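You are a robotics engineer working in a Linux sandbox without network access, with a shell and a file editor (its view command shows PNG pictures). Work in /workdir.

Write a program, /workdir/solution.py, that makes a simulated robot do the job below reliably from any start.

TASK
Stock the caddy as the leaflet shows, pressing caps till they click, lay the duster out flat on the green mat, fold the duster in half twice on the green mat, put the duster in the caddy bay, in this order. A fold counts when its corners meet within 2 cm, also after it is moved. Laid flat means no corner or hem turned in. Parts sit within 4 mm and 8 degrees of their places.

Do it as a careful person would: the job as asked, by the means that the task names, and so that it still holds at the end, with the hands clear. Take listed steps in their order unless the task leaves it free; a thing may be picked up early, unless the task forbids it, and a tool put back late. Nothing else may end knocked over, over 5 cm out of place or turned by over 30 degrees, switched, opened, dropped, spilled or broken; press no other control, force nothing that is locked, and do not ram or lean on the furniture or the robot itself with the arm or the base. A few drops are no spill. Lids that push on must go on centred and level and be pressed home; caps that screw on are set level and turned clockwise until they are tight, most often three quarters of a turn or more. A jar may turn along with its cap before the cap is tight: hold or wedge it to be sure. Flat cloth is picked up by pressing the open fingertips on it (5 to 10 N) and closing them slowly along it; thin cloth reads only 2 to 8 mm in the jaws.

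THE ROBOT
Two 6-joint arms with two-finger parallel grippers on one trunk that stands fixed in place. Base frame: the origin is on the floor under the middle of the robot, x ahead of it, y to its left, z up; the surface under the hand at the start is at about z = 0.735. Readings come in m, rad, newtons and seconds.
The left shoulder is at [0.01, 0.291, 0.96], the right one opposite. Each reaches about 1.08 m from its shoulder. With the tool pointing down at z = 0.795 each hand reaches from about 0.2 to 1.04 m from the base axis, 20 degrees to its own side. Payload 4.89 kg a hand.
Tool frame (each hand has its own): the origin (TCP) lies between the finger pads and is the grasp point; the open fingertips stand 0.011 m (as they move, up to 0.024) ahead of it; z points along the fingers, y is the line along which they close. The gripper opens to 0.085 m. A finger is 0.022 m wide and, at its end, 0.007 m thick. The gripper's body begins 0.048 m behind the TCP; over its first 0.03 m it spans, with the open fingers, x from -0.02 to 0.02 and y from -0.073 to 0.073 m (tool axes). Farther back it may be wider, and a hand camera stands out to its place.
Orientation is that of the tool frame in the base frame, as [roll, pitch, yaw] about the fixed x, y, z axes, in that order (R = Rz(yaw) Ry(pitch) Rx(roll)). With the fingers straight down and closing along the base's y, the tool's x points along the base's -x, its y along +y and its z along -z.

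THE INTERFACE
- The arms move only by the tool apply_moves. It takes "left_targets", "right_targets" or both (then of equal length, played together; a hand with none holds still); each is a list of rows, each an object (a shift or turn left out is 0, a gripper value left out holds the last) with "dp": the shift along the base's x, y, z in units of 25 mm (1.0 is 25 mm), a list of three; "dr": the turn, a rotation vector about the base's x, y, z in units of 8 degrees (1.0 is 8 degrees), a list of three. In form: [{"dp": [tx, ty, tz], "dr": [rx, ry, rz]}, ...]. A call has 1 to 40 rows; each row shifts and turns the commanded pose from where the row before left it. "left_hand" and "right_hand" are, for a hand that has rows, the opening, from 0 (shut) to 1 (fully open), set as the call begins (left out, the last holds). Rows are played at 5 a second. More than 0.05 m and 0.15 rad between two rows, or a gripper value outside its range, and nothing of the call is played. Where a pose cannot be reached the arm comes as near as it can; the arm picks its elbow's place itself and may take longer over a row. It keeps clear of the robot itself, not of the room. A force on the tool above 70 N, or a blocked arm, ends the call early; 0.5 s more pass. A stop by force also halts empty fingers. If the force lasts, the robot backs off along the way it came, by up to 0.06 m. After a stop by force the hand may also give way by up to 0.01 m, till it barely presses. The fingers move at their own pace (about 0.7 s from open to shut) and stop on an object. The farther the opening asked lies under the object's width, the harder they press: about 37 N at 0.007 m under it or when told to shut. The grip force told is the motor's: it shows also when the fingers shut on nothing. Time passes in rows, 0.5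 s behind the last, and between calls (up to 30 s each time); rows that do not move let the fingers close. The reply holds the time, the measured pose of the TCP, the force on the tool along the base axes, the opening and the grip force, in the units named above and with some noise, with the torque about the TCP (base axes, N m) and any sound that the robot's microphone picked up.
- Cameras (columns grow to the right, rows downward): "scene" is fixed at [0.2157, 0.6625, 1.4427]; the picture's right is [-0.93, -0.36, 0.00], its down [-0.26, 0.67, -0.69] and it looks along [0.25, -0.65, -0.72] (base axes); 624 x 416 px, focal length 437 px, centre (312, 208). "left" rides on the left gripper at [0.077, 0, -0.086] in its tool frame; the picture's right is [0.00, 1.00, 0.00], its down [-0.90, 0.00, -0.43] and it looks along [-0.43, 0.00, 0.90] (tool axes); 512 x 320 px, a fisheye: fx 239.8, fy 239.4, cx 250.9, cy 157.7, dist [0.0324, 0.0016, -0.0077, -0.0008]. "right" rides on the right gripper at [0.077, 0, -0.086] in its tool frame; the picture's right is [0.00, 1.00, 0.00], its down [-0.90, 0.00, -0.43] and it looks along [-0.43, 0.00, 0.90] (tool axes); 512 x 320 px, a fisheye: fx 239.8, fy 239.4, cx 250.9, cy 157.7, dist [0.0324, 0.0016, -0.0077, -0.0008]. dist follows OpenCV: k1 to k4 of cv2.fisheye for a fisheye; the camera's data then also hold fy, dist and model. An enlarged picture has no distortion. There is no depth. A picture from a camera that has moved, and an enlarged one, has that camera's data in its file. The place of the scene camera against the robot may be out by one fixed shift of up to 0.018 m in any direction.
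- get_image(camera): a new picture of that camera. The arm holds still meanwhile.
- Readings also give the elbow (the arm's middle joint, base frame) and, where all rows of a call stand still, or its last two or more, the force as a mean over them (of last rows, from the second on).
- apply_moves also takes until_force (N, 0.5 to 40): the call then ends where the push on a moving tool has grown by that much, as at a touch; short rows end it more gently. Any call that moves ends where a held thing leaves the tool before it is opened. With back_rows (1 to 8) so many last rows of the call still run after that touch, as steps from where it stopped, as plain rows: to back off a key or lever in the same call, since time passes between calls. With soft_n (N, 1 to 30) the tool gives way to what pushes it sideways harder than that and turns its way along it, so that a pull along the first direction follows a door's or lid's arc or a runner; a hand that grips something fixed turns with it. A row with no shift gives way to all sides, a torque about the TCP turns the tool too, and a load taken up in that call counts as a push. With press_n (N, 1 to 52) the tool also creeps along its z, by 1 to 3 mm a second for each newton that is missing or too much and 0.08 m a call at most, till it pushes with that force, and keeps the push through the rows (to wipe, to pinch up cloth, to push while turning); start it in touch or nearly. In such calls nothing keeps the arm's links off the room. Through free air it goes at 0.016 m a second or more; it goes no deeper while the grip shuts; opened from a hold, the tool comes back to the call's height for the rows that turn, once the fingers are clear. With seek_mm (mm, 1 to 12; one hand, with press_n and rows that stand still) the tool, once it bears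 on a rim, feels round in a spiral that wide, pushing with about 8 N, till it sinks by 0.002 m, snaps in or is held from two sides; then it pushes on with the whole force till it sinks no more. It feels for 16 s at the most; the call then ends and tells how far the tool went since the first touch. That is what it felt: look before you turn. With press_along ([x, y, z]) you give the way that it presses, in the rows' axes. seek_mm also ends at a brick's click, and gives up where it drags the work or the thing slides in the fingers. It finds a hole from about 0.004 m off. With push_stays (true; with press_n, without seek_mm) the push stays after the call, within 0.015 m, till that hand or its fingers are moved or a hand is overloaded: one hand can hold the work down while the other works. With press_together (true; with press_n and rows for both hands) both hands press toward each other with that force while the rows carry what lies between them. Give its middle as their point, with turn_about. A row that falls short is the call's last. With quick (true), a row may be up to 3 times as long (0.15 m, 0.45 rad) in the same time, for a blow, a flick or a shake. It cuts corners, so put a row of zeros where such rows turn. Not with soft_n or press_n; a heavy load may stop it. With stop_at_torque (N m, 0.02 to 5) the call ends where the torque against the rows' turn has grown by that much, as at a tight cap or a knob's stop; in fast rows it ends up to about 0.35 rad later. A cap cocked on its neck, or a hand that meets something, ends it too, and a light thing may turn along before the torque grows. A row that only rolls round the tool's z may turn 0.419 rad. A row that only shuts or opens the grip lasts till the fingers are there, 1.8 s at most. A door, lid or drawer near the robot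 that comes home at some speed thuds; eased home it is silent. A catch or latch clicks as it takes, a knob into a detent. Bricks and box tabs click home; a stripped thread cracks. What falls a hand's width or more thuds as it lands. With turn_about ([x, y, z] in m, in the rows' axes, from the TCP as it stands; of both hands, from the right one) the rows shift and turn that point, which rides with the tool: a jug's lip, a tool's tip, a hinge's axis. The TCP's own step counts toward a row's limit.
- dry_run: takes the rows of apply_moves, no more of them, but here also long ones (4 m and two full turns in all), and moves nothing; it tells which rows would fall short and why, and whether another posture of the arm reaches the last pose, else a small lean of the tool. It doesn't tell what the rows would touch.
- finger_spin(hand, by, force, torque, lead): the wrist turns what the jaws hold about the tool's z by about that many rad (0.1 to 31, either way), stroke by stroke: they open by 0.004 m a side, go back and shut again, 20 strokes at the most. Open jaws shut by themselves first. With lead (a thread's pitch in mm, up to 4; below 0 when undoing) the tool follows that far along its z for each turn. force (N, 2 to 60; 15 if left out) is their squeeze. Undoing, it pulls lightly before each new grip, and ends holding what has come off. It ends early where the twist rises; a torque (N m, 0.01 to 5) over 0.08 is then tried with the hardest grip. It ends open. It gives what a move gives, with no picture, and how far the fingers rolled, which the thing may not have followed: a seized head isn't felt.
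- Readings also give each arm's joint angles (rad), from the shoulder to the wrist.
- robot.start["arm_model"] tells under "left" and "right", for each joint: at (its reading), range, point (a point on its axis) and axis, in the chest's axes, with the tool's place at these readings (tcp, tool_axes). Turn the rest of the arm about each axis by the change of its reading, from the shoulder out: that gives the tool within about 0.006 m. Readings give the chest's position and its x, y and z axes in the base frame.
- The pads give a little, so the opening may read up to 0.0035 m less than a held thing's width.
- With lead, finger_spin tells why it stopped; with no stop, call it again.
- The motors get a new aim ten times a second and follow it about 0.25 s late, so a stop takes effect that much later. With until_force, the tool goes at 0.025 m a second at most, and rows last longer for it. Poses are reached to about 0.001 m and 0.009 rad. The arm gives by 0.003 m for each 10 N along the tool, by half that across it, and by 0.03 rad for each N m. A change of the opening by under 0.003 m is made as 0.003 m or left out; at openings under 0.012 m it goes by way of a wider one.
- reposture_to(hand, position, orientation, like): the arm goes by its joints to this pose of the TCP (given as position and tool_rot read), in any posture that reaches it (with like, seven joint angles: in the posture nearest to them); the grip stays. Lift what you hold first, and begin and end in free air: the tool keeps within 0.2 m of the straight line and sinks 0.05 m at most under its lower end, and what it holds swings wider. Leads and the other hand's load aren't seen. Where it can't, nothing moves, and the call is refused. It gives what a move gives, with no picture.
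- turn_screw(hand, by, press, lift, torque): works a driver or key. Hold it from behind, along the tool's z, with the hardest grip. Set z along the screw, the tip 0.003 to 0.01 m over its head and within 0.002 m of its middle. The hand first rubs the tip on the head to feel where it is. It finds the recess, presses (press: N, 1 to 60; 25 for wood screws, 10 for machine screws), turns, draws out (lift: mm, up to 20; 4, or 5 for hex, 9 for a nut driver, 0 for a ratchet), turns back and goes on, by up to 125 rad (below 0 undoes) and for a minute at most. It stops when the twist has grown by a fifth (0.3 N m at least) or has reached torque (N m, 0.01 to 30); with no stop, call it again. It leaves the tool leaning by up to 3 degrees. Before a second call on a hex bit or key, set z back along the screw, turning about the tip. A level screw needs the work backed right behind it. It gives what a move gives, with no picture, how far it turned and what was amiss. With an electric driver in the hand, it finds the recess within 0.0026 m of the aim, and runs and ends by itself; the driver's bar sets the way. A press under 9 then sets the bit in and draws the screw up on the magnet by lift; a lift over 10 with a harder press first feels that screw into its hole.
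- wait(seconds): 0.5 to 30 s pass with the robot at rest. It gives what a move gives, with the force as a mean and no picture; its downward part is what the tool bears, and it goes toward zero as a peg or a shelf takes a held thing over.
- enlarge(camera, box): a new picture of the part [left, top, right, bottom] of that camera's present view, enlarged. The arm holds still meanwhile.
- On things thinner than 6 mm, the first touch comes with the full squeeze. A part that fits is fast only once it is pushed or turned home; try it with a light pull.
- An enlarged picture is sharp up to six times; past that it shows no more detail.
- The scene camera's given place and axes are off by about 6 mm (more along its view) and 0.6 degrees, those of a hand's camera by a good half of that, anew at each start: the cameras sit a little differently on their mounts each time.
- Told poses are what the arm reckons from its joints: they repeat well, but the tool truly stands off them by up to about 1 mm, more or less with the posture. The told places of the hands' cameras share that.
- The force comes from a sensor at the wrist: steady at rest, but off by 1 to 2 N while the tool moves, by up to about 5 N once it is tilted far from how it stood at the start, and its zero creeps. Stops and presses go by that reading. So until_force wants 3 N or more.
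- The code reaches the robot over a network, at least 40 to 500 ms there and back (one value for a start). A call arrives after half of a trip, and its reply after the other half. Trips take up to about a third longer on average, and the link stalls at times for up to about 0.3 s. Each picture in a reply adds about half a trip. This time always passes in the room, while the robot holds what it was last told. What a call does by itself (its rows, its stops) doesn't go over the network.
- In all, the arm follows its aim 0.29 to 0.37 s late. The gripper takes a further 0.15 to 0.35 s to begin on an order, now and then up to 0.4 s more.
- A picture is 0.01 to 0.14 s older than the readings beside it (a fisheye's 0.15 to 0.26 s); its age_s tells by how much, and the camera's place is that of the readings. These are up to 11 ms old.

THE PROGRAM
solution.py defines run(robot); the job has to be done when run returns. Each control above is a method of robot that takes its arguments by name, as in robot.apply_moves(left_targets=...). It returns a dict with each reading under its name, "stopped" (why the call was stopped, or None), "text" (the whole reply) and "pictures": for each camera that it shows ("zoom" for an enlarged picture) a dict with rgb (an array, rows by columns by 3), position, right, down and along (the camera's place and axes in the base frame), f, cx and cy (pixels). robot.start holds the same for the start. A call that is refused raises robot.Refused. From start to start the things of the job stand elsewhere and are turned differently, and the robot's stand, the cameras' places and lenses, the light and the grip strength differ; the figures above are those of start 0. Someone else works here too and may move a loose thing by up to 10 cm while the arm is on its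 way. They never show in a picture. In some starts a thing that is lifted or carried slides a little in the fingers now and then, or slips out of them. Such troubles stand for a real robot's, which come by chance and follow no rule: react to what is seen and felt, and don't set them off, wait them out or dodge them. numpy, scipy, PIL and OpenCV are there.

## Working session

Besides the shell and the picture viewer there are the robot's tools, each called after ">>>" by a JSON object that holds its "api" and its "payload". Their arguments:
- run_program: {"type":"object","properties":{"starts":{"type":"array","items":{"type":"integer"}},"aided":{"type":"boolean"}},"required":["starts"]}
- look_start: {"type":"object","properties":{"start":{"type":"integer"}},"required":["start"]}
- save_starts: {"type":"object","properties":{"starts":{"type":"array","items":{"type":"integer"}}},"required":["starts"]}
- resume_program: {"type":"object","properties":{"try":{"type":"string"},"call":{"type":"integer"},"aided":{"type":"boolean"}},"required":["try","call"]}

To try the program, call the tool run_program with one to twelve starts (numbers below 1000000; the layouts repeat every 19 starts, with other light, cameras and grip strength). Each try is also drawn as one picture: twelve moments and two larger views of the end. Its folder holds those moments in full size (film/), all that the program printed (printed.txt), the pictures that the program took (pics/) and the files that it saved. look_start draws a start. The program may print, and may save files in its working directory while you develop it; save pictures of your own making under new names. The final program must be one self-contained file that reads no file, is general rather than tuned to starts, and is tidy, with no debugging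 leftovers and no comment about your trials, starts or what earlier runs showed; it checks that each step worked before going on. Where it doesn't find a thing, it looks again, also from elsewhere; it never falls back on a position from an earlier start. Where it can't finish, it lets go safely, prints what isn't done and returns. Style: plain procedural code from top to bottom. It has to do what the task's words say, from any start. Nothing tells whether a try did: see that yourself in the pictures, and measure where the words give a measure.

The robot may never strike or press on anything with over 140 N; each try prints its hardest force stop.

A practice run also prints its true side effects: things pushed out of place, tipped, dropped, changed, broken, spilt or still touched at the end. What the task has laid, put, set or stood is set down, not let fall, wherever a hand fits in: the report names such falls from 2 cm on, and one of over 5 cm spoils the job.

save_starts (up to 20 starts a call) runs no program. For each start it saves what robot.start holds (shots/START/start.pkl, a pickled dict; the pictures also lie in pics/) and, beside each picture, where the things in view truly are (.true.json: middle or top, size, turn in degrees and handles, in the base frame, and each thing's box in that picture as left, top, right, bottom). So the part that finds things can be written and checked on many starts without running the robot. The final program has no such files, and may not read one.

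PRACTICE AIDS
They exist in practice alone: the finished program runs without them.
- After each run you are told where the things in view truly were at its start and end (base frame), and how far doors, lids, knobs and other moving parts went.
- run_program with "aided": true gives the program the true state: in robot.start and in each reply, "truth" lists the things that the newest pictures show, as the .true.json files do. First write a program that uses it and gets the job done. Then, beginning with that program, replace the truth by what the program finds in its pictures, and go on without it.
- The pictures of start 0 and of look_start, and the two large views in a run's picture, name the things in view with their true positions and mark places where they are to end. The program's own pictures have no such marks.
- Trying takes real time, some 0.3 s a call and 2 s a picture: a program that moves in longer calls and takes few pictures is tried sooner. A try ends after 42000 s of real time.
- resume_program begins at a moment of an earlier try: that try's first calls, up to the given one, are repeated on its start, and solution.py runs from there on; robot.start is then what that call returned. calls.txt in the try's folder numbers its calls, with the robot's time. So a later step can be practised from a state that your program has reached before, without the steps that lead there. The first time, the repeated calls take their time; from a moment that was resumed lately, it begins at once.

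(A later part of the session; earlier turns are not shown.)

```bash
cd /workdir && cat src/p3_cloth.py
```

```text
# ---------------------------------------------------------------- seeing the mat and the duster

CLOTH = 0.296
MAT_TOP = 0.737
SCOOP_LEAN = 0.7


def mat_point(along, across, z=MAT_TOP):
    return at_height(bot["mat"]["centre"], z) + spin(bot["mat"]["yaw"]) @ [along, across, 0.0]


def locate_mat():
    for x, y in ((0.55, 0.22), (0.50, 0.05), (0.60, 0.40), (0.40, 0.22)):
        spot = np.array([x, y, MAT_TOP])
        for _ in range(2):
            colour, places = plan_view(look_from("left", spot, 0.55, field=1.15), spot, 0.36, MAT_TOP, 0.002)
            green = largest(ndimage.binary_opening(paint(colour, "mat"), iterations=3))
            log_picture("mat", colour * (1 - 0.5 * green[..., None]))
            if green.sum() < 5000:
                break
            centre, sides, angle = cv2.minAreaRect((places[green][:, :2] * 1000).astype(np.float32))
            spot = at_height(np.array(centre) / 1000, MAT_TOP)
            log("mat", spot.round(3), np.round(sides), round(angle, 1))
            if 385 < min(sides) and 408 < max(sides) < 440:
                handy = np.clip([0.52, 0.15, MAT_TOP], spot - [0.03, 0.018, 0.0], spot + [0.025, 0.0, 0.0])
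                bot["mat"] = {"middle": spot, "centre": handy, "yaw": wrap(np.radians(angle), np.pi / 2)}
                return
    raise RuntimeError("the green mat is not to be seen")


def duster_outline(view, centre):
    """The duster's outline on a level plane, anticlockwise with a point every millimetre."""
    colour, places = plan_view(view, centre, 0.30, centre[2] + 0.002)
    mask = ndimage.binary_fill_holes(largest(ndimage.binary_opening(paint(colour, "yellow"), iterations=2)))
    log_picture("plan", colour)
    if mask.sum() < 4000:
        return None
    cells = max(cv2.findContours(mask.astype(np.uint8), cv2.RETR_EXTERNAL, cv2.CHAIN_APPROX_NONE)[0], key=len)[:, 0]
    rim = ndimage.gaussian_filter1d(places[cells[:, 1], cells[:, 0], :2], 1.2, axis=0, mode="wrap")
    if area(rim) < 0:
        rim = rim[::-1]
    rim = np.vstack([rim, rim[:1]])
    run = np.concatenate([[0.0], np.cumsum(length(np.diff(rim, axis=0)))])
    marks = np.arange(0.0, run[-1], 0.001)
    return np.stack([np.interp(marks, run, rim[:, 0]), np.interp(marks, run, rim[:, 1])], -1)


def view_duster(spot, distance):
    """Look down on the duster, first at that spot and then all over the table; returns its outline."""
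    for lookout in [spot, *(mat_point(along, across) for across in (-0.33, 0.0, -0.6, 0.3) for along in (0.18, -0.12))]:
        for _ in range(3):
            hand = "left" if lookout[1] > mat_point(0.0, -0.2)[1] else "right"
            park(OTHER[hand])
            if gap(hand) < OPEN - 0.005:
                set_jaws({hand: OPEN})
            rim = duster_outline(look_from(hand, lookout, distance, field=0.95), lookout)
            log_truth("view", None)
            if rim is None:
                break
            middle = (rim.min(0) + rim.max(0)) / 2
            if np.abs(rim - lookout[:2]).max() < 0.38 * distance or length(middle - lookout[:2]) < 0.02:
                return rim
            lookout = at_height(middle, spot[2])
    raise RuntimeError("the duster is not to be found")


def cross(a, b):
    return a[..., 0] * b[..., 1] - a[..., 1] * b[..., 0]


def area(rim):
    return cross(rim, np.roll(rim, -1, axis=0)).sum() / 2


def rim_at(rim, mark):
    return rim[mark % len(rim)]


def stretch_of(rim, first, last):
    return rim_at(rim, np.arange(first, first + (last - first) % len(rim) + 1))


def depth_in(rim, points):
    return np.array([cv2.pointPolygonTest(rim.astype(np.float32), point.tolist(), True) for point in points])


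def tip_at(rim, mark):
    """A tip of the outline: its point, its two arms, the angle between them and the way that halves it."""
    back, ahead = (unit(rim_at(rim, mark + 42 * sense) - rim_at(rim, mark + 6 * sense)) for sense in (-1, 1))
    angle = (bearing(back) - bearing(ahead)) % (2 * np.pi)
    return {"mark": mark, "point": rim[mark], "back": back, "ahead": ahead, "angle": angle,
            "inward": heading(bearing(ahead) + angle / 2)[:2]}


def tips_of(rim, arm=28):
    before, after = unit(rim - np.roll(rim, arm, axis=0)), unit(np.roll(rim, -arm, axis=0) - rim)
    turn = np.arctan2(cross(before, after), (before * after).sum(-1))
    marks = np.flatnonzero((turn > 0.7) & (turn == ndimage.maximum_filter1d(turn, 2 * arm, mode="wrap")))
    return [tip_at(rim, mark) for mark in marks]


def likely_edges(rim, width):
    """Pairs of tips that may be the two ends of one hem, the likeliest first.

    Unless the duster lies mostly open, they have to be sure ones, or near ones with cloth of that width behind them."""
    found, share = [], area(rim) / CLOTH ** 2
    tips = [tip for tip in tips_of(rim) if clear_of_caddy(tip["point"])]
    for first in tips:
        for last in tips:
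            span, along = length(last["point"] - first["point"]), unit(last["point"] - first["point"])
            skews = np.arccos(np.clip([first["ahead"] @ along, -last["back"] @ along], -1, 1))
            oddness = np.abs(np.array([first["angle"], last["angle"]]) - np.pi / 2)
            if 0.17 < span < 0.32 and ((skews < 0.6) & (oddness < 0.35)).any() and skews.max() < 0.9:
                flaw = skews.sum() + oddness.sum() + 15 * abs(span - CLOTH) + along @ [0.1, 0.4]
                behind = first["point"] + np.outer([span - width, span + width], along / 2) + 0.15 * along[::-1] * [-1, 1]
                backed = share > 0.42 and span > 0.21 and along[1] < 0 and depth_in(rim, behind).min() > 0
                if flaw < 0.75 or share > 0.62 or backed:
                    found.append((flaw, first, last))
    log("edges", [(round(float(flaw), 2), a["point"].round(2).tolist(), b["point"].round(2).tolist()) for flaw, a, b in found])
    return [(first, last) for _, first, last in sorted(found, key=lambda entry: entry[0])]


def four_corners(rim):
    """The marks of the outline's points nearest the corners of the rectangle round it, anticlockwise."""
    box = cv2.boxPoints(cv2.minAreaRect((rim * 1000).astype(np.float32))) / 1000.0
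    if area(box) < 0:
        box = box[::-1]
    outward = unit(unit(box - np.roll(box, 1, axis=0)) + unit(box - np.roll(box, -1, axis=0)))
    return np.argmax(rim @ outward.T, axis=0)


def frame_of(rim):
    """Where the lines of the outline's four sides meet, anticlockwise."""
    marks = four_corners(rim)
    sides = [stretch_of(rim, a, b) for a, b in zip(marks, np.roll(marks, -1))]
    starts, ends = (np.array([side[k * len(side) // 6:(k + 2) * len(side) // 6 + 1].mean(0) for side in sides]) for k in (1, 3))
    ways, last_ways = unit(ends - starts), np.roll(unit(ends - starts), 1, axis=0)
    return starts + ways * (cross(np.roll(starts, 1, axis=0) - starts, last_ways) / (cross(ways, last_ways) + 1e-9))[:, None]


def midline(rim, way):
    """Of the two lines that halve the duster, the one nearer that way: its start, its end and its direction."""
    frame = frame_of(rim)
    halves = np.array([at_height(point, MAT_TOP) for point in (frame + np.roll(frame, 1, axis=0)) / 2])
    ways = unit(halves - np.roll(halves, 2, axis=0))
    k = np.argmax(ways @ way)
    return halves[k - 2], halves[k], ways[k]


def folded(rim, folds, hidden=(0.0, 0.0)):
    """Is this, but for a spot that a hand hides, the outline of the duster with so many folds, flush and with nothing turned in?"""
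    frame = frame_of(rim)
    sides = np.sort(length(frame - np.roll(frame, 1, axis=0)))
    surplus = sides - CLOTH * np.repeat([0.5 if folds > 0 else 1.0, 0.5 if folds > 1 else 1.0], 2)
    lacks = length(rim[:, None] - frame[length(frame - hidden) > 0.06]).min(0)
    inside = depth_in(frame, rim[length(rim - hidden) > 0.06])
    log("folded?", folds, "share", round(area(rim) / CLOTH ** 2, 2), *(((surplus * 1000).round(), (lacks * 1000).round(), round(inside.min() * 1000), round(inside.max() * 1000)) if abs(surplus).max() < 0.05 else ()))
    most = 0.014 if folds else 0.0125 if in_a_row("smoothed") > 1 else 0.009
    return -0.016 - 0.003 * folds < surplus.min() and surplus.max() < 0.016 and lacks.max() < most and abs(inside).max() < 0.012


def on_mat(rim):
    return (np.abs((rim - bot["mat"]["middle"][:2]) @ spin(bot["mat"]["yaw"])[:2, :2]) < [0.212, 0.202]).all()


def on_caddy(points):
    """Level points in the caddy's own axes."""
    return (points[..., :2] - bot["caddy"]["place"][:2]) @ bot["caddy"]["axes"][:2, :2]


def clear_of_caddy(spot):
    """Is there room for a pinch at the spot, off the bay's walls and away from the parts?"""
    own = on_caddy(spot)
    return abs(np.abs(own).max() - 0.099) > 0.045 and length(SOCKETS[:, :2] - own).min() > 0.125


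# ---------------------------------------------------------------- pinching and laying

def holds_cloth(hand):
    return 0.0006 < gap(hand) < 0.02


def holds_fold(hand):
    return 0.00175 < gap(hand) < 0.02


def way_down(goals):
    """Stops that lead from above to these poses; None if they are out of reach or leave no room between the arms."""
    closer = {hand: raised(shifted(goal, [0.0, -0.008 * SIDE[hand], 0.0]), 0.758 - 0.01 * SIDE[hand]) for hand, goal in goals.items()}
    stops = within_reach({hand: raised(goal, 0.90) for hand, goal in goals.items()}, goals, closer, level_pads=True)
    return stops and stops[:2]


def pinch(goals, opening=0.04):
    """Press the open fingertips on the cloth at these poses, close them along it by steps, and shut them clear of the table."""
    hands = sorted(goals, reverse=True)
    stops = way_down(goals)
    if not stops:
        return False
    move(*stops, jaws={h: opening for h in hands})
    for hand in hands:
        feel({hand: raised(here(hand), 0.752)}, 3)
    stay(hands, 2, press_n=5)
    for width in np.linspace(opening, 0.01, 5)[1:]:
        stay(hands, 1, {h: width for h in hands}, press_n=5)
    move({h: shifted(here(h), 0.004 * UP) for h in hands})
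    set_jaws({h: 0.0 for h in hands})
    log("pinched", hands, [gap(h) for h in hands], [float(round(here(h)[2], 4)) for h in hands])
    return all(map(holds_fold, hands))


def let_go(*hands):
    """Open those of the hands that are down at the cloth and draw them off it, back along the fingers and then up."""
    hands = [hand for hand in hands if here(hand)[2] < 0.85 or holds_cloth(hand)]
    if hands:
        set_jaws({hand: max(0.016, 3.5 * gap(hand)) for hand in hands})
        away = {hand: shifted(here(hand), [*(-0.055 * here(hand)[4:]), 0.015]) for hand in hands}
        play(route([away, {hand: shifted(away[hand], 0.04 * UP) for hand in hands}], step=0.012))
        play(route([{hand: risen(hand, 0.90) for hand in hands}], step=0.025), {hand: 0.06 for hand in hands})


def set_down():
    """Lower the duster onto the mat if a hand still holds it up, and let go."""
    high = [hand for hand in SIDE if holds_cloth(hand) and fingertips(here(hand))[2] > MAT_TOP + 0.04]
    if len(high) == 1 and not holds_cloth(OTHER[high[0]]):
        park(OTHER[high[0]])
    if high:
        middle = np.mean([fingertips(here(hand)) for hand in high], axis=0)
        goals = middle + 0.04 * UP, mat_point(-0.08, 0.0, min(middle[2] + 0.04, MAT_TOP + 0.25)), mat_point(0.07, 0.0, MAT_TOP + 0.03)
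        carry(*({hand: shifted(here(hand), goal - middle) for hand in high} for goal in goals), step=0.02)
    let_go(*SIDE)


def grip_across(spot, way, liked, z=0.772):
    """The pose for a pinch at the spot, with the fingers closing along that way and a yaw near the liked one."""
    return pose(at_height(spot, z), liked + wrap(bearing(way) + np.pi / 2 - liked, np.pi))


def stretch():
    """Draw the hands apart until the cloth between them is just taut; returns the span between the fingertips."""
    left, right = here("left"), here("right")
    way = unit(left[:3] - right[:3])
    feel({"left": shifted(left, way * (0.45 - length(left[:3] - right[:3])))}, 4)
    span = length(fingertips(here("left")) - fingertips(here("right"))) - 0.006
    log("span", round(span, 3), force("left"), force("right"), gap("left"), gap("right"))
    return span


def pair_poses(along, height, span, yaws, tip=0.42):
    """Both hands side by side over the mat, leaning in toward each other and, by tip, back."""
    return {hand: on_tips(mat_point(along, side * span / 2, MAT_TOP + height), yaws[hand],
                          spin(bot["mat"]["yaw"]) @ [-tip, -side * 0.42, 0.0]) for hand, side in SIDE.items()}


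def carry(*stops, **pace):
    """Move what the hands hold through the goals; False if they are out of reach or it slips."""
    stops = within_reach(*stops)
    return bool(stops) and move(*stops, **pace)


def lay_out(hanging, lying):
    """Both hands hold the duster: lift it, pull it taut and draw it out over the mat from near to far, with those yaws."""
    apart = length(fingertips(here("left")) - fingertips(here("right")))
    if not carry({h: shifted(here(h), 0.05 * UP) for h in SIDE}, pair_poses(-0.10, 0.33, apart - 0.01, hanging, 0.2),
                 step=0.03, ease=0.5):
        return False
    span = stretch()
    log_truth("stretched", "left")
    return (holds_cloth("left") and holds_cloth("right") and carry(pair_poses(-0.22, 0.30, span, hanging), step=0.025, ease=1.0)
            and not stay(list(SIDE), 3)
            and carry(pair_poses(-0.12, 0.225, span, hanging), pair_poses(0.075, 0.045, span, lying),
                      pair_poses(0.125, 0.016, span, lying), step=0.02))


def trail_way(hand):
    return heading(bot["mat"]["yaw"] - 1.21 * SIDE[hand])


def handy_yaw(hand, yaw):
    """The yaw, kept to those at which the hand works freely over the mat."""
    middle = easy_yaw(hand, bot["mat"]["centre"]) - 0.3 * SIDE[hand]
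    return np.clip(yaw, middle - 1.0, middle + 1.0)


def trail_out(hand, *course):
    """Hang the duster over the mat and lower it, so that its lowest tip trails; each stop is a run, a height and a lean."""
    park(OTHER[hand])
    start, way = here(hand), trail_way(hand)
    yaw = handy_yaw(hand, start[3])
    for back in (-0.07,) if hand == "left" else (0.0, 0.05, 0.10):
        top, *lower = (on_tips(mat_point(0.0, 0.0, MAT_TOP + height) + max(run - back, -0.28) * way, yaw, lean * way)
                       for run, height, lean in course)
        lifted = pose(at_height(0.7 * start + 0.3 * top, top[2] + 0.06), yaw, 0.5, bearing(top[:3] - shoulder(hand)))
        stops = within_reach(*({hand: where} for where in (raised(start, max(start[2], 0.89)), lifted, top, *lower)))
        if stops:
            return move(*stops[:3], step=0.035, ease=0.8) and not stay([hand], 3) and move(*stops[3:], step=0.02)
    return False


def view_held(holder):
    """The outline of the duster as the free hand sees it, and how far it trails from the holder."""
    spot = mat_point(0.0, 0.03 * SIDE[holder])
    set_jaws({OTHER[holder]: OPEN})
    rim = duster_outline(look_from(OTHER[holder], spot, 0.47, 0.9 * SIDE[holder], 0.38, field=1.0), spot)
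    log_truth("held", None)
    if rim is None:
        return None, 0.0
    return rim, ((rim - fingertips(here(holder))[:2]) @ trail_way(holder)[:2]).max()


def trail(holder):
    """Trail the duster from high up, and from lower if it proves to hang short; returns its outline, or None."""
    for course, least in ((((0.12, 0.385, 0.7), (-0.15, 0.255, 0.5), (-0.24, 0.17, 0.4)), 0.17),
                          (((0.12, 0.29, 0.6), (-0.16, 0.14, 0.5), (-0.25, 0.04, 0.5)), 0.0)):
        if not trail_out(holder, *course):
            break
        rim, run = view_held(holder)
        log("trails", holder, round(run, 3))
        if run > least:
            return rim
    return None


def take_tip(hand, rim, way, margins, thickest=0.02):
    """Pinch the duster as far out that way as a margin inside its outline allows; if that is no good, go on to the next margin."""
    grid = np.stack(np.meshgrid(*(np.arange(low, high, 0.005) for low, high in zip(rim.min(0), rim.max(0)))), -1).reshape(-1, 2)
    grid = grid[(length(grid - fingertips(here(OTHER[hand]))[:2]) > 0.13) & (length(grid - shoulder(hand)[:2]) < 0.92)]
    depths = depth_in(rim[::3], grid)
    spots = [max(filter(clear_of_caddy, grid[depths > margin]), key=lambda spot: spot @ way[:2], default=None) for margin in margins]
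    spots = [spot for spot in spots if spot is not None]
    for k, spot in enumerate(spots):
        out = spot - grid[(depths > 0) & (length(grid - spot) < 0.08)].mean(0) + 0.003 * way[:2]
        grip = grip_across(spot, heading(bearing(out) + k * np.pi / 2), easy_yaw(hand, spot) - 0.4 * SIDE[hand], 0.80)
        log("take", hand, k, spot.round(3))
        if pinch({hand: grip}, 0.046) and (gap(hand) < thickest or k == len(spots) - 1):
            return True
        let_go(hand)
    return False


def open_up(rim, tries):
    """Open the duster hand over hand: the newest grip stays, the other hand takes the tip that trails, and both lay it out."""
    holder = "right" if length(rim - shoulder("right")[:2]).min() < 0.86 else "left"
    park(OTHER[holder])
    if not take_tip(holder, rim, heading(1.2 + 2.4 * tries), (0.026, 0.036, 0.018)):
        return
    laid = False
    for _ in range(6):
        free = OTHER[holder]
        rim = view_held(holder)[0] if laid else trail(holder)
        log("HELD", holder, laid, rim is not None and round(area(rim) / CLOTH ** 2, 2))
        if rim is None or laid and likely_edges(rim, 0.12):
            return
        if not (take_tip(free, rim, heading(bot["mat"]["yaw"] + 2.95 * SIDE[free]), (0.022, 0.04, 0.058), 0.0032) if laid
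                else take_tip(free, rim, trail_way(holder), (0.021, 0.032, 0.014))):
            return
        turn = wrap(bot["mat"]["yaw"] + np.pi / 2 - bearing(here("left") - here("right")))
        yaws = {hand: handy_yaw(hand, here(hand)[3] + turn * (hand == free)) for hand in SIDE}
        laid = lay_out(yaws, yaws)
        holding = [hand for hand in (free, holder) if holds_cloth(hand)]
        if len(holding) != 1 and not (laid and holding):
            return
        holder = holding[0]
        let_go(OTHER[holder])


def lay_by_edge(first, last):
    """Pinch the duster at both ends of a hem and lay it out; False if the hands can't get at them."""
    along = unit(last["point"] - first["point"])
    turns_over = along @ heading(1.4)[:2] < 0
    tips = dict(zip(SIDE, (first, last) if turns_over else (last, first)))
    facing = bearing(tips["left"]["point"] - tips["right"]["point"]) - np.pi / 2
    turn = wrap(bot["mat"]["yaw"] - facing)
    twists = (np.pi / 4, np.pi / 2) if turns_over else (-np.pi / 4, 0.0)
    grips = {hand: wrist_spared(hand, grip_across(tip["point"] + 0.02 * tip["inward"], tip["inward"],
                                                  facing - SIDE[hand] * (np.pi / 2 + twists[0])),
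                                turn + SIDE[hand] * max(twists, key=abs)) for hand, tip in tips.items()}
    if length(grips["left"][:2] - grips["right"][:2]) < 0.17 or not way_down(grips):
        return False
    log("edge lay", "flip" if turns_over else "same", [round(grips[h][3], 1) for h in SIDE])
    pinch(grips, 0.046)
    for hand in SIDE:
        if not holds_fold(hand):
            let_go(hand)
            pinch({hand: shifted(grips[hand], at_height(0.009 * tips[hand]["inward"], 0.0))}, 0.046)
    if all(map(holds_fold, SIDE)):
        lay_out(*({hand: here(hand)[3] + turn + SIDE[hand] * twist for hand in SIDE} for twist in twists))
    return True


def touch_down(grips, opening):
    """Set the fingertips on the cloth; False if a place is out of reach."""
    stops = within_reach({hand: raised(grip, 0.88) for hand, grip in grips.items()}, grips, level_pads=True)
    if stops:
        move(*stops, jaws={hand: opening for hand in grips})
        for hand in sorted(grips, reverse=True):
            feel({hand: raised(here(hand), 0.752)}, 3)
    return bool(stops)


def lift_off(*hands):
    move({hand: raised(here(hand), 0.79) for hand in hands}, step=0.008)
    move({hand: raised(here(hand), 0.88) for hand in hands})


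def draw_out(hand, tip, out, lack):
    """One fingertip pins the cloth while the other, pressing on the corner's tip, opens and draws it out."""
    inset = 0.024 + 0.005 * (in_a_row("smoothed") % 2)
    if touch_down({hand: grip_across(tip - inset * out, out, -SIDE[hand] * 0.6, 0.785)}, 0.036):
        stay([hand], 2, press_n=5)
        start = here(hand)
        for run in np.linspace(0.0, lack + 0.002, 2 + int(lack / 0.007))[1:]:
            play({hand: [raised(shifted(start, run / 2 * out), here(hand)[2])]}, {hand: 0.036 + run}, press_n=5)
        lift_off(hand)


def wipe_out(hand, tip, out, lack):
    """Stroke a corner that lies turned in outward, with a pad just clear of the flat cloth."""
    behind = max(0.027, lack + 0.006)
    if touch_down({hand: grip_across(tip - (behind - 0.03) * out, out, -SIDE[hand] * 0.6, 0.785)}, 0.06):
        low = shifted(here(hand), 0.0065 * UP)
        end = shifted(low, (behind + lack + 0.003) * out)
        play(route([{hand: low}, {hand: end}, {hand: raised(end, 0.79)}], step=0.008))
        play(route([{hand: raised(end, 0.88)}]))


def iron(rim):
    """Press on both ends of each diagonal in turn and draw them apart, which takes the curl and the waves out of the corners."""
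    tips = np.array([at_height(rim[mark], MAT_TOP) for mark in four_corners(rim)])
    for ends in (tips[::2], tips[1::2]):
        ends = dict(zip(SIDE, ends[np.argsort(-ends[:, 1])]))
        way = unit(ends["left"] - ends["right"])
        if touch_down({hand: grip_across(ends[hand] - 0.019 * side * way, way, -side * 0.6, 0.785) for hand, side in SIDE.items()}, 0.014):
            stay(list(SIDE), 1, press_n=4)
            play(route([{hand: shifted(here(hand), 0.008 * side * way) for hand, side in SIDE.items()}], step=0.003), press_n=4)
            lift_off(*SIDE)


def smooth_corners(rim):
    """Where the duster lies square but for its corners, smooth those; False if it doesn't, or if that has stopped helping."""
    frame = frame_of(rim)
    outs = unit(frame - frame.mean(0))
    lacks = (frame * outs).sum(1) - (rim @ outs.T).max(0)
    if (np.abs(length(frame - np.roll(frame, 1, axis=0)) - CLOTH).max() > 0.016 or not 0.006 < lacks.max() < 0.05
            or in_a_row("smoothed") > 1 and lacks.sum() > bot["lack"] - 0.003):
        return False
    bot["lack"] = lacks.sum()
    fronts = [rim[rim @ out > (rim @ out).max() - 0.004] for out in outs]
    blunt = [lack > 0.023 or lack > 0.011 and np.ptp(cross(out, front)) > 0.025 for out, lack, front in zip(outs, lacks, fronts)]
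    for k in sorted(np.flatnonzero(lacks > 0.005), key=lambda k: (blunt[k], outs[k, 1])):
        hand = "left" if outs[k, 1] > 0 else "right"
        log("corner", hand, round(lacks[k], 3), "wipe" if blunt[k] else "draw")
        park(OTHER[hand])
        tip = at_height(fronts[k].mean(0) + 0.0017 * outs[k], MAT_TOP)
        if blunt[k]:
            wipe_out(hand, tip, at_height(outs[k], 0.0), lacks[k])
            break
        draw_out(hand, tip, at_height(outs[k], 0.0), lacks[k])
    return True


def in_a_row(name):
    """How many of the latest steps with the duster went by that name."""
    return next((k for k, past in enumerate(reversed(bot["lays"])) if past != name), len(bot["lays"]))


def spread(rim):
    """Take one step toward a duster that lies flat, the finest that its state allows; returns that step's name."""
    share = area(rim) / CLOTH ** 2
    if share > 0.85 and on_mat(rim) and smooth_corners(rim):
        return "smoothed"
    if (share > 0.8 or in_a_row("laid") < 3) and any(lay_by_edge(*edge) for edge in likely_edges(rim, 0.05)):
        return "laid"
    open_up(rim, in_a_row("opened"))
    return "opened"
```

```bash
cd /workdir && cat src/p4_fold.py src/p5_run.py
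```

```text
# ---------------------------------------------------------------- folding and packing

INSET = 0.02
PATIENCE = 3000.0


def fold_once(rim):
    """Pinch the middles of the near and far hems, lift until the halves hang together, and draw them out to the right.

    The right hand keeps its hold on the near end of the fold."""
    ahead = heading(bot["mat"]["yaw"])
    near, far, along = midline(rim, ahead)
    if not pinch({"left": pose(far - INSET * along + 0.036 * UP, bearing(along)),
                  "right": pose(near + INSET * along + 0.036 * UP, bearing(along) + np.pi)}):
        return False
    grips = {hand: here(hand) for hand in SIDE}
    middle = np.mean([crest(grip) for grip in grips.values()], axis=0)
    swing = wrap(bearing(ahead) - bearing(along))

    def held(across, height, tip):
        turn = Rotation.from_rotvec(tip * ahead) * Rotation.from_rotvec(swing * UP)
        return {hand: carried(grips[hand], middle, mat_point(0.0, across, MAT_TOP + height), turn.as_rotvec()) for hand in SIDE}

    if not carry({hand: shifted(grips[hand], 0.15 * UP) for hand in SIDE}, held(0.07, 0.175, 0.0), held(0.06, 0.15, 0.0),
                 held(0.0, 0.11, 0.15), held(-0.092, 0.035, 0.5), held(-0.10, 0.025, 0.5), step=0.012):
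        return False
    slip_off({"left": 0.04 * np.cross(ahead, UP)})
    return holds_cloth("right")


def crest(where):
    """Where the top of a pinched-up fold lies between the pads."""
    return where[:3] + 0.006 * tool_axes(where)[:, 2]


def slip_off(runs):
    """Open the fingers and draw them off the cloth level, which tips what they held over flat."""
    set_jaws({hand: gap(hand) + 0.012 for hand in runs})
    away = {hand: shifted(here(hand), run + 0.004 * UP) for hand, run in runs.items()}
    play(route([away, {hand: shifted(away[hand], 0.06 * UP) for hand in runs}], step=0.012))
    play(route([{hand: shifted(risen(hand, CLEAR), run) for hand, run in runs.items()}]))


def view_strip():
    """Look at the duster that is folded once; the middle of its fold, its axes and the places of both grips, or None if it lies badly."""
    spot = mat_point(0.0, -0.03, MAT_TOP + 0.002)
    set_jaws({"left": OPEN})
    rim = duster_outline(look_from("left", spot, 0.5, field=0.95), spot)
    log_truth("view", None)
    if rim is None or not folded(rim, 1, here("right")[:2]):
        return None
    axes = spin(bearing(midline(rim, heading(bot["mat"]["yaw"]))[2]))
    corners = sorted((at_height(corner, spot[2]) for corner in frame_of(rim)), key=lambda corner: corner @ axes[:, 1])
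    pivot = np.mean(corners[:2], axis=0)
    near, far = sorted((corners[2:] - pivot) @ axes, key=lambda corner: corner[0])
    log("strip", (near * 1000).round(), (far * 1000).round(), ((crest(here("right")) - pivot) @ axes * 1000).round())
    return {"place": pivot, "axes": axes, "near": near, "far": far, "radius": (pivot - crest(here("right"))) @ axes[:, 0]}


def flap_turn(angle, roll):
    """A turn of the strip's near end, in the strip's axes, about a line at that angle to its fold."""
    return Rotation.from_rotvec(-roll * heading(-angle))


def at_fold(strip, angle, roll, lift=0.0, place=None):
    """The right hand's goal as it goes with the near end: lifted by so much, or else at that place over the strip."""
    spoke, hemward, _ = flap_turn(angle, roll).apply(np.diag([-1.0, 1.0, 1.0]))
    liked = unit(np.array([0.0, 1.25 - angle / np.pi, -1.0]))
    fingers = unit(liked - 0.55 * (liked @ spoke) * spoke)
    tips = 0.02 * hemward + (place or strip["radius"] * spoke + lift * UP)
    return {"right": gripping(point_of(strip, tips), *[fingers, unit(np.cross(spoke, fingers))] @ strip["axes"].T, np.pi / 2)}


def at_hem(strip, angle, roll, lift=0.0, place=None):
    """The same for the left hand, which holds the two loose corners."""
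    turn = flap_turn(angle, roll)
    tips = place or turn.apply(strip["near"] + [0.014, -0.038, 0.0]) + lift * UP
    return {"left": gripping(point_of(strip, tips), *turn.apply([heading(0.39), UP]) @ strip["axes"].T, -1.0)}


def take_loose_corners(strip):
    """The right hand lifts the near end until it stands as a taut triangle, and the left one takes both its layers by their faces."""
    if not carry(*(at_fold(strip, np.pi / 4, roll, 0.018 * np.sin(roll)) for roll in np.linspace(0.4, np.pi / 2, 4)), step=0.012):
        return False
    log_truth("stood", "right")
    grip = shifted(at_hem(strip, np.pi / 4, np.pi / 2)["left"], strip["axes"] @ [-0.003, -0.003, 0.0])
    course = (-0.03, 0.1), (-0.03, 0.0), (0.005, -0.009), (0.001, -0.008), (0.0, -0.004), (0.0, 0.0)
    stops = within_reach(*({"left": shifted(grip, dip * tool_axes(grip)[:, 2] + rise * UP)} for dip, rise in course), level_pads=True)
    if not stops:
        return False
    move(stops[0], jaws={"left": 0.06})
    move(*stops[1:3], step=0.015)
    log_peek("left")
    for stop, opening in zip(stops[3:], (0.036, 0.024, 0.013)):
        move(stop, jaws={"left": opening})
    set_jaws({"left": 0.0})
    log("straddled", gap("left"), gap("right"))
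    log_truth("straddled", "left")
    return holds_cloth("left")


def fold_again():
    """Lay the strip's near end over onto the far one, on a path that leaves it hanging slack so that the fold comes in the middle."""
    strip = view_strip()
    if not strip or not take_loose_corners(strip):
        return False
    stops = [at_fold(strip, angle, np.pi / 2, lift) | at_hem(strip, angle, np.pi / 2, 0.008)
             for angle, lift in ((0.95, 0.014), (1.25, 0.011))]
    for roll, run, height in ((1.67, 0.035, 0.139), (2.02, 0.375, 0.109), (2.4, 0.70, 0.064), (2.8, 0.93, 0.029), (3.0, 1.0, 0.0165)):
        stops.append(at_fold(strip, np.pi / 2, roll, place=(run * (strip["radius"] - 0.005), 0.0, height * strip["radius"] / 0.131))
                     | at_hem(strip, np.pi / 2, min(roll, 2.2), place=(run * (strip["far"][0] - 0.022), strip["far"][1] - 0.031, 1.03 * height)))
    if not carry(*stops, step=0.012):
        return False
    log_truth("placed", "left")
    log_peek("left", 0.18)
    slip_off({"left": strip["axes"] @ [0.012, 0.02, 0.0], "right": strip["axes"] @ [0.0, -0.035, 0.0]})
    return True


def fold_twice(rim):
    iron(rim)
    rim = view_duster(mat_point(0.0, 0.0), 0.55)
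    return folded(rim, 0) and fold_once(rim) and fold_again()


def loose_tips(rim):
    """Look aslant at the packet's loose corner: the tips in its outline and, last, that of the top layer, whose hems cast shadows."""
    middle = at_height(rim.mean(0), MAT_TOP + 0.008)
    out = bearing(max(frame_of(rim) - middle[:2], key=lambda spoke: spoke @ heading(bot["mat"]["yaw"] + 1.04)[:2]))
    park("right")
    colour, places = plan_view(look_from("left", middle, 0.33, -2.2, 0.62, field=0.7), middle, 0.135, middle[2], 0.0008)
    log_picture("diag", colour)
    cloth = ndimage.binary_fill_holes(largest(ndimage.binary_opening(paint(colour, "yellow"))))
    if cloth.sum() < 20000:
        raise RuntimeError("the folded duster is not to be seen")
    light = cv2.GaussianBlur(colour[..., 1], (0, 0), 1.0)
    dark = ndimage.black_tophat(light, 9) / np.median(light[cloth])
    depth = ndimage.distance_transform_edt(cloth & ~ndimage.binary_propagation(dark > 0.12, mask=dark > 0.06))
    top = ndimage.binary_dilation(largest(depth > 11), iterations=22, mask=depth > 1.5)
    tips = [places[cloth][np.argmax(places[cloth] @ heading(out + turn))] for turn in (-0.4, 0.0, 0.4)]
    return np.array([*tips, places[top][np.argmax(places[top] @ heading(out))] + 0.002 * heading(out)])


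def unfold(rim, tips):
    """Turn the packet's top corner back, take the one beneath it with the other hand, and lay the duster out by the two."""
    out = at_height(unit(tips.mean(0)[:2] - rim.mean(0)), 0.0)
    park("left")
    spot, yaw = tips[-1] - 0.042 * spin(-0.25) @ out, bearing(out) - np.pi / 4
    if (pinch({"right": pose(at_height(spot, 0.79), yaw - np.pi / 2)}, 0.044)
            and carry({"right": pose(at_height(spot - 0.03 * out, 0.82), yaw - 1.2)},
                      {"right": pose(at_height(spot - 0.13 * out, 0.835), yaw + 0.5)}, step=0.015)
            and pinch({"left": grip_across(tips[0] - 0.03 * out, out, -0.6, 0.79)}, 0.046)):
        lay_out({"left": -np.pi / 2, "right": np.pi / 2}, {"left": -np.pi / 4, "right": np.pi / 2})


def scoop(edge, inward, push):
    """Take all layers by their edge with the right hand: one pad pushes against it and lifts it, and the other closes on it."""
    wide, slant, floor = 0.07, 0.12, 0.0
    yaw = grip_across(edge, inward, 0.0)[3]

    def pad_at(reach, height, lean, opening=wide):
        where = pose([0.0, 0.0, 0.0], yaw, lean, bearing(inward))
        across = np.sin(lean) * UP + np.cos(lean) * inward
        ahead = (0.024 - 0.013 * (opening / OPEN) ** 2.7) * tool_axes(where)[:, 2]
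        middle = edge + reach * inward + (floor + height) * UP + opening / 2 * across
        return {"right": carried(where, ahead, middle, across * tilt * (lean - slant))}

    for tilt in (0.0, 0.25, 0.5, -0.25, 0.75):
        approach = pad_at(-0.015, 0.15, slant), pad_at(-0.015, 0.012, slant)
        if reachable(*approach, *(pad_at(push, 0.012, SCOOP_LEAN, opening) for opening in (wide, 0.0))):
            break
    else:
        return False
    move(*approach, jaws={"right": wide})
    for _ in range(3):
        feel(pad_at(-0.015, -0.006, slant), 3)
        if here("right")[2] < pad_at(0.0, 0.004, slant)["right"][2]:
            break
    else:
        return False
    floor = here("right")[2] - pad_at(0.0, 0.0, slant)["right"][2]
    play(route([pad_at(0.005, 0.0, slant)], step=0.004), press_n=3)
    play(route([pad_at((0.005 + push) / 2, 0.006, slant), pad_at(push - 0.001, 0.011, SCOOP_LEAN / 2),
                pad_at(push, 0.012, SCOOP_LEAN)], step=0.003, turn=0.09))
    for opening in np.linspace(wide, 0.0, 5)[1:]:
        play(route([pad_at(push, 0.012, SCOOP_LEAN, opening)]), {"right": opening})
    stay(["right"], 2)
    log("scooped", tilt, round(floor, 4), gap("right"))
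    return 0.0018 < gap("right") < 0.01


def drag_into_bay(rim, tries):
    """Take the packet by its closed corner and draw it over a corner of the bay, along the bay's diagonal."""
    park("left")
    clear_mat()
    frame = frame_of(rim)
    corner = frame[np.argmax(frame @ heading(bot["mat"]["yaw"] - 2.1)[:2])]
    inward = at_height(unit(frame.mean(0) - corner), 0.0)
    corner = at_height(corner, MAT_TOP) + inward * ((rim - corner) @ inward[:2]).min()
    if not scoop(corner, inward, (0.016, 0.011, 0.02)[tries % 3]):
        return
    log_offs("scooped")
    bay, sockets = at_height(bot["caddy"]["place"], MAT_TOP), bearing(bot["caddy"]["axes"][:, 0])
    way = max((heading(sockets + turn) for turn in (-np.pi / 4, np.pi / 4)), key=lambda way: way @ (bay - corner))
    grip = here("right")
    yaw = grip[3] + wrap(bearing(way) - bearing(-inward))
    if carry(*({"right": where} for where in (
            on_tips(corner - 0.01 * inward + 0.022 * UP, grip[3], grip[4:]), on_tips(bay - 0.20 * way + 0.025 * UP, yaw, -0.6 * way),
            on_tips(bay - 0.165 * way + 0.043 * UP, yaw, -0.6 * way),
            on_tips(bay - 0.05 * way + 0.043 * UP, yaw, -0.5 * way), on_tips(bay + 0.06 * way + 0.04 * UP, yaw, 0.2 * heading(sockets)),
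            on_tips(bay + 0.092 * way + 0.034 * UP, yaw, 0.2 * heading(sockets)))), step=0.012):
        log_peek("right")
        slip_off({"right": 0.015 * way})


def in_bay(rim):
    return np.abs(on_caddy(rim)).max() < 0.106


def pack_duster():
    """Look at the duster, do the step that its state calls for, and so on until it lies neatly folded in the bay."""
    spot, packet, drags = mat_point(0.18, -0.33), False, 0
    while (packet or bot["now"]["t"] < PATIENCE) and in_a_row("missed") < 4:
        try:
            set_down()
            rim = view_duster(at_height(spot, MAT_TOP + 0.008 * packet), 0.42 if packet else 0.55)
            log_sides(rim, packet)
            packet = neat = packet and folded(rim, 2) and drags < 7
            if packet:
                tips = loose_tips(rim)
                log("TIPS", round(length(tips[:, None] - tips).max() * 1000, 1))
                neat = length(tips[:, None] - tips).max() < (0.0215 if drags else 0.0205)
            if neat and in_bay(rim):
                return
            log_stage(int(neat), drags)
            if neat and on_mat(rim):
                step, spot, drags = "dragged", bot["caddy"]["place"], drags + 1
                drag_into_bay(rim, drags - 1)
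            elif packet and on_mat(rim):
                step, spot, packet = "unfolded", mat_point(0.0, 0.0), False
                unfold(rim, tips)
            elif folded(rim, 0) and on_mat(rim):
                step, spot, drags = "folded", mat_point(0.04, -0.03), 0
                packet = fold_twice(rim)
            else:
                spot, packet = mat_point(0.0, 0.0), False
                step = spread(rim)
        except (RuntimeError, ValueError) as trouble:
            print("trying again:", trouble)
            log("TROUBLE", traceback.format_exc()[-400:])
            step = "missed"
        bot["lays"].append(step)
    raise RuntimeError("the duster won't come right")


# ---------------------------------------------------------------- moving the caddy

def see_caddy():
    go_and_face("right", bot["caddy"]["place"], 0.40, easy_yaw("right", bot["caddy"]["place"]))
    caddy = track_caddy()
    bot["caddy"] = caddy or bot["caddy"]
    return bool(caddy)


def carry_caddy(goal):
    """Take the caddy by a side wall, if it can be the one that goes ahead, lift it a little and set it down as the goal stands."""
    caddy, pivot = bot["caddy"], np.array([0.025, 0.0, 0.0])
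    facing = bearing(caddy["axes"][:, 0])
    turn = wrap(bearing(goal["axes"][:, 0]) - facing)
    start, end = point_of(caddy, pivot), at_height(point_of(goal, pivot), TABLE)
    easy = easy_yaw("right", (start + end) / 2) - turn / 2
    leading = np.copysign(1.0, heading(facing + turn / 2 + np.pi / 2) @ (end - start))
    for side, (along, about) in [(side, way) for way in ((0.04, 0.0), (-0.01, np.pi)) for side in (leading, -leading)]:
        grip = pose(point_of(caddy, np.array([along, side * 0.0985, 0.034])), easy + wrap(facing + about - easy))
        stops = [{"right": carried(grip, start, start + min(1.0, 1.5 * share) * (end - start) + 0.021 * UP, share * turn * UP)}
                 for share in np.linspace(0.0, 1.0, 7)]
        if reachable({"right": raised(grip, 0.90)}, *stops):
            break
    else:
        raise RuntimeError("the caddy is out of reach")
    move({"right": raised(grip, 0.90)}, {"right": shifted(grip, 0.03 * UP)}, jaws={"right": 0.016})
    feel({"right": grip}, 5)
    log("wall", side, along, round(turn, 2), (here("right") - grip)[:3].round(4), force("right"))
    if here("right")[2] < grip[2] + 0.008:
        set_jaws({"right": 0.0})
        log("wall gap", gap("right"), force("right"), bot["now"]["right_wrist_torque"])
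        if gap("right") > 0.002 and move(stops[0], step=0.004):
            log_caddy_state()
            play(route(stops[1:], step=0.005, turn=0.04), until_force=15)
            log_caddy_state()
            feel({"right": raised(here("right"), grip[2] - 0.002)}, 8, 0.002)
            swung = here("right")[3] - grip[3]
            place = here("right")[:3] + spin(swung) @ (caddy["place"] - grip[:3])
            bot["caddy"] = thing(CADDY, at_height(place, caddy["place"][2]), spin(facing + swung))
    set_jaws({"right": 0.016})
    move({"right": shifted(here("right"), 0.04 * UP)}, step=0.015)
    move({"right": raised(here("right"), CLEAR)})


def clear_mat():
    """Stand the caddy to the right of the mat, with a free corner of the bay toward it."""
    bot.setdefault("home", bot["caddy"])
    for _ in range(5):
        if not see_caddy():
            locate_caddy("right")
        facing = bearing(bot["caddy"]["axes"][:, 0])
        angle = min(bot["mat"]["yaw"] + np.radians([-60, -160]), key=lambda angle: abs(wrap(angle - facing)))
        place = bot["mat"]["middle"] + spin(bot["mat"]["yaw"]) @ [-0.075, -0.44, 0.0] - 0.025 * heading(angle)
        if length((place - bot["caddy"]["place"])[:2]) < 0.025 and abs(wrap(angle - facing)) < 0.2:
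            return
        carry_caddy(thing(CADDY, place, spin(angle)))
    raise RuntimeError("the caddy can't be moved off the mat")


def put_caddy_back():
    park("left")
    home = bot["home"]
    for _ in range(5):
        if not see_caddy():
            break
        turn = wrap(bearing(home["axes"][:, 0]) - bearing(bot["caddy"]["axes"][:, 0]))
        if length((home["place"] - bot["caddy"]["place"])[:2]) < 0.025 and abs(turn) < 0.25:
            return
        carry_caddy(home)
    raise RuntimeError("the caddy can't be moved back")
# ---------------------------------------------------------------- the job

def look_around():
    park("left", "right")
    calibrate("left")
    locate_mat()
    park("left")
    calibrate("right")


def check_caddy():
    """Look once more at what stands topmost in each socket, and at the duster."""
    capped = [part.get("onto") for part in PARTS.values()]
    for name in PARTS:
        if name not in capped and not in_place(name):
            print(f"not done: the {name} doesn't seem to be in its place")
    rim = view_duster(at_height(bot["caddy"]["place"], MAT_TOP + 0.008), 0.42)
    if not (folded(rim, 2) and in_bay(rim)):
        print("not done: the duster doesn't lie folded in the bay")


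def clear_hands():
    """Set down whatever the hands hold and take them away."""
    try:
        if len(bot["stocked"]) == len(PARTS):
            set_down()
        elif holds_part():
            over = pose(mat_point(-0.05, -0.02, CLEAR))
            move({"right": raised(here("right"), CLEAR)}, {"right": over})
            feel({"right": raised(over, TABLE + 0.02)}, 4)
            release(gap("right"))
        park("left", "right")
    except (RuntimeError, bot["robot"].Refused) as trouble:
        print("the hands are not clear:", trouble)


def run(robot):
    bot.clear()
    bot.update(robot=robot, now=robot.start, lens=robot.start["pictures"], survey=[], lays=[], stocked=[], clicks=0,
               mount={hand: np.zeros(6) for hand in SIDE}, balance={hand: np.ones(3, np.float32) for hand in SIDE})
    steps = {"find the mat and the caddy": look_around,
             "stock the caddy": stock_caddy,
             "make room on the mat": clear_mat,
             "lay the duster flat, fold it twice and put it in the bay": pack_duster,
             "put the caddy back": put_caddy_back,
             "check the caddy": check_caddy}
    for done, step in enumerate(steps.values()):
        try:
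            step()
            log("STEP", done)
        except (RuntimeError, ValueError, robot.Refused) as trouble:
            print("not done:", "; ".join(list(steps)[done:]), "-", trouble)
            log("FAILED", traceback.format_exc()[-600:])
            break
    clear_hands()
```

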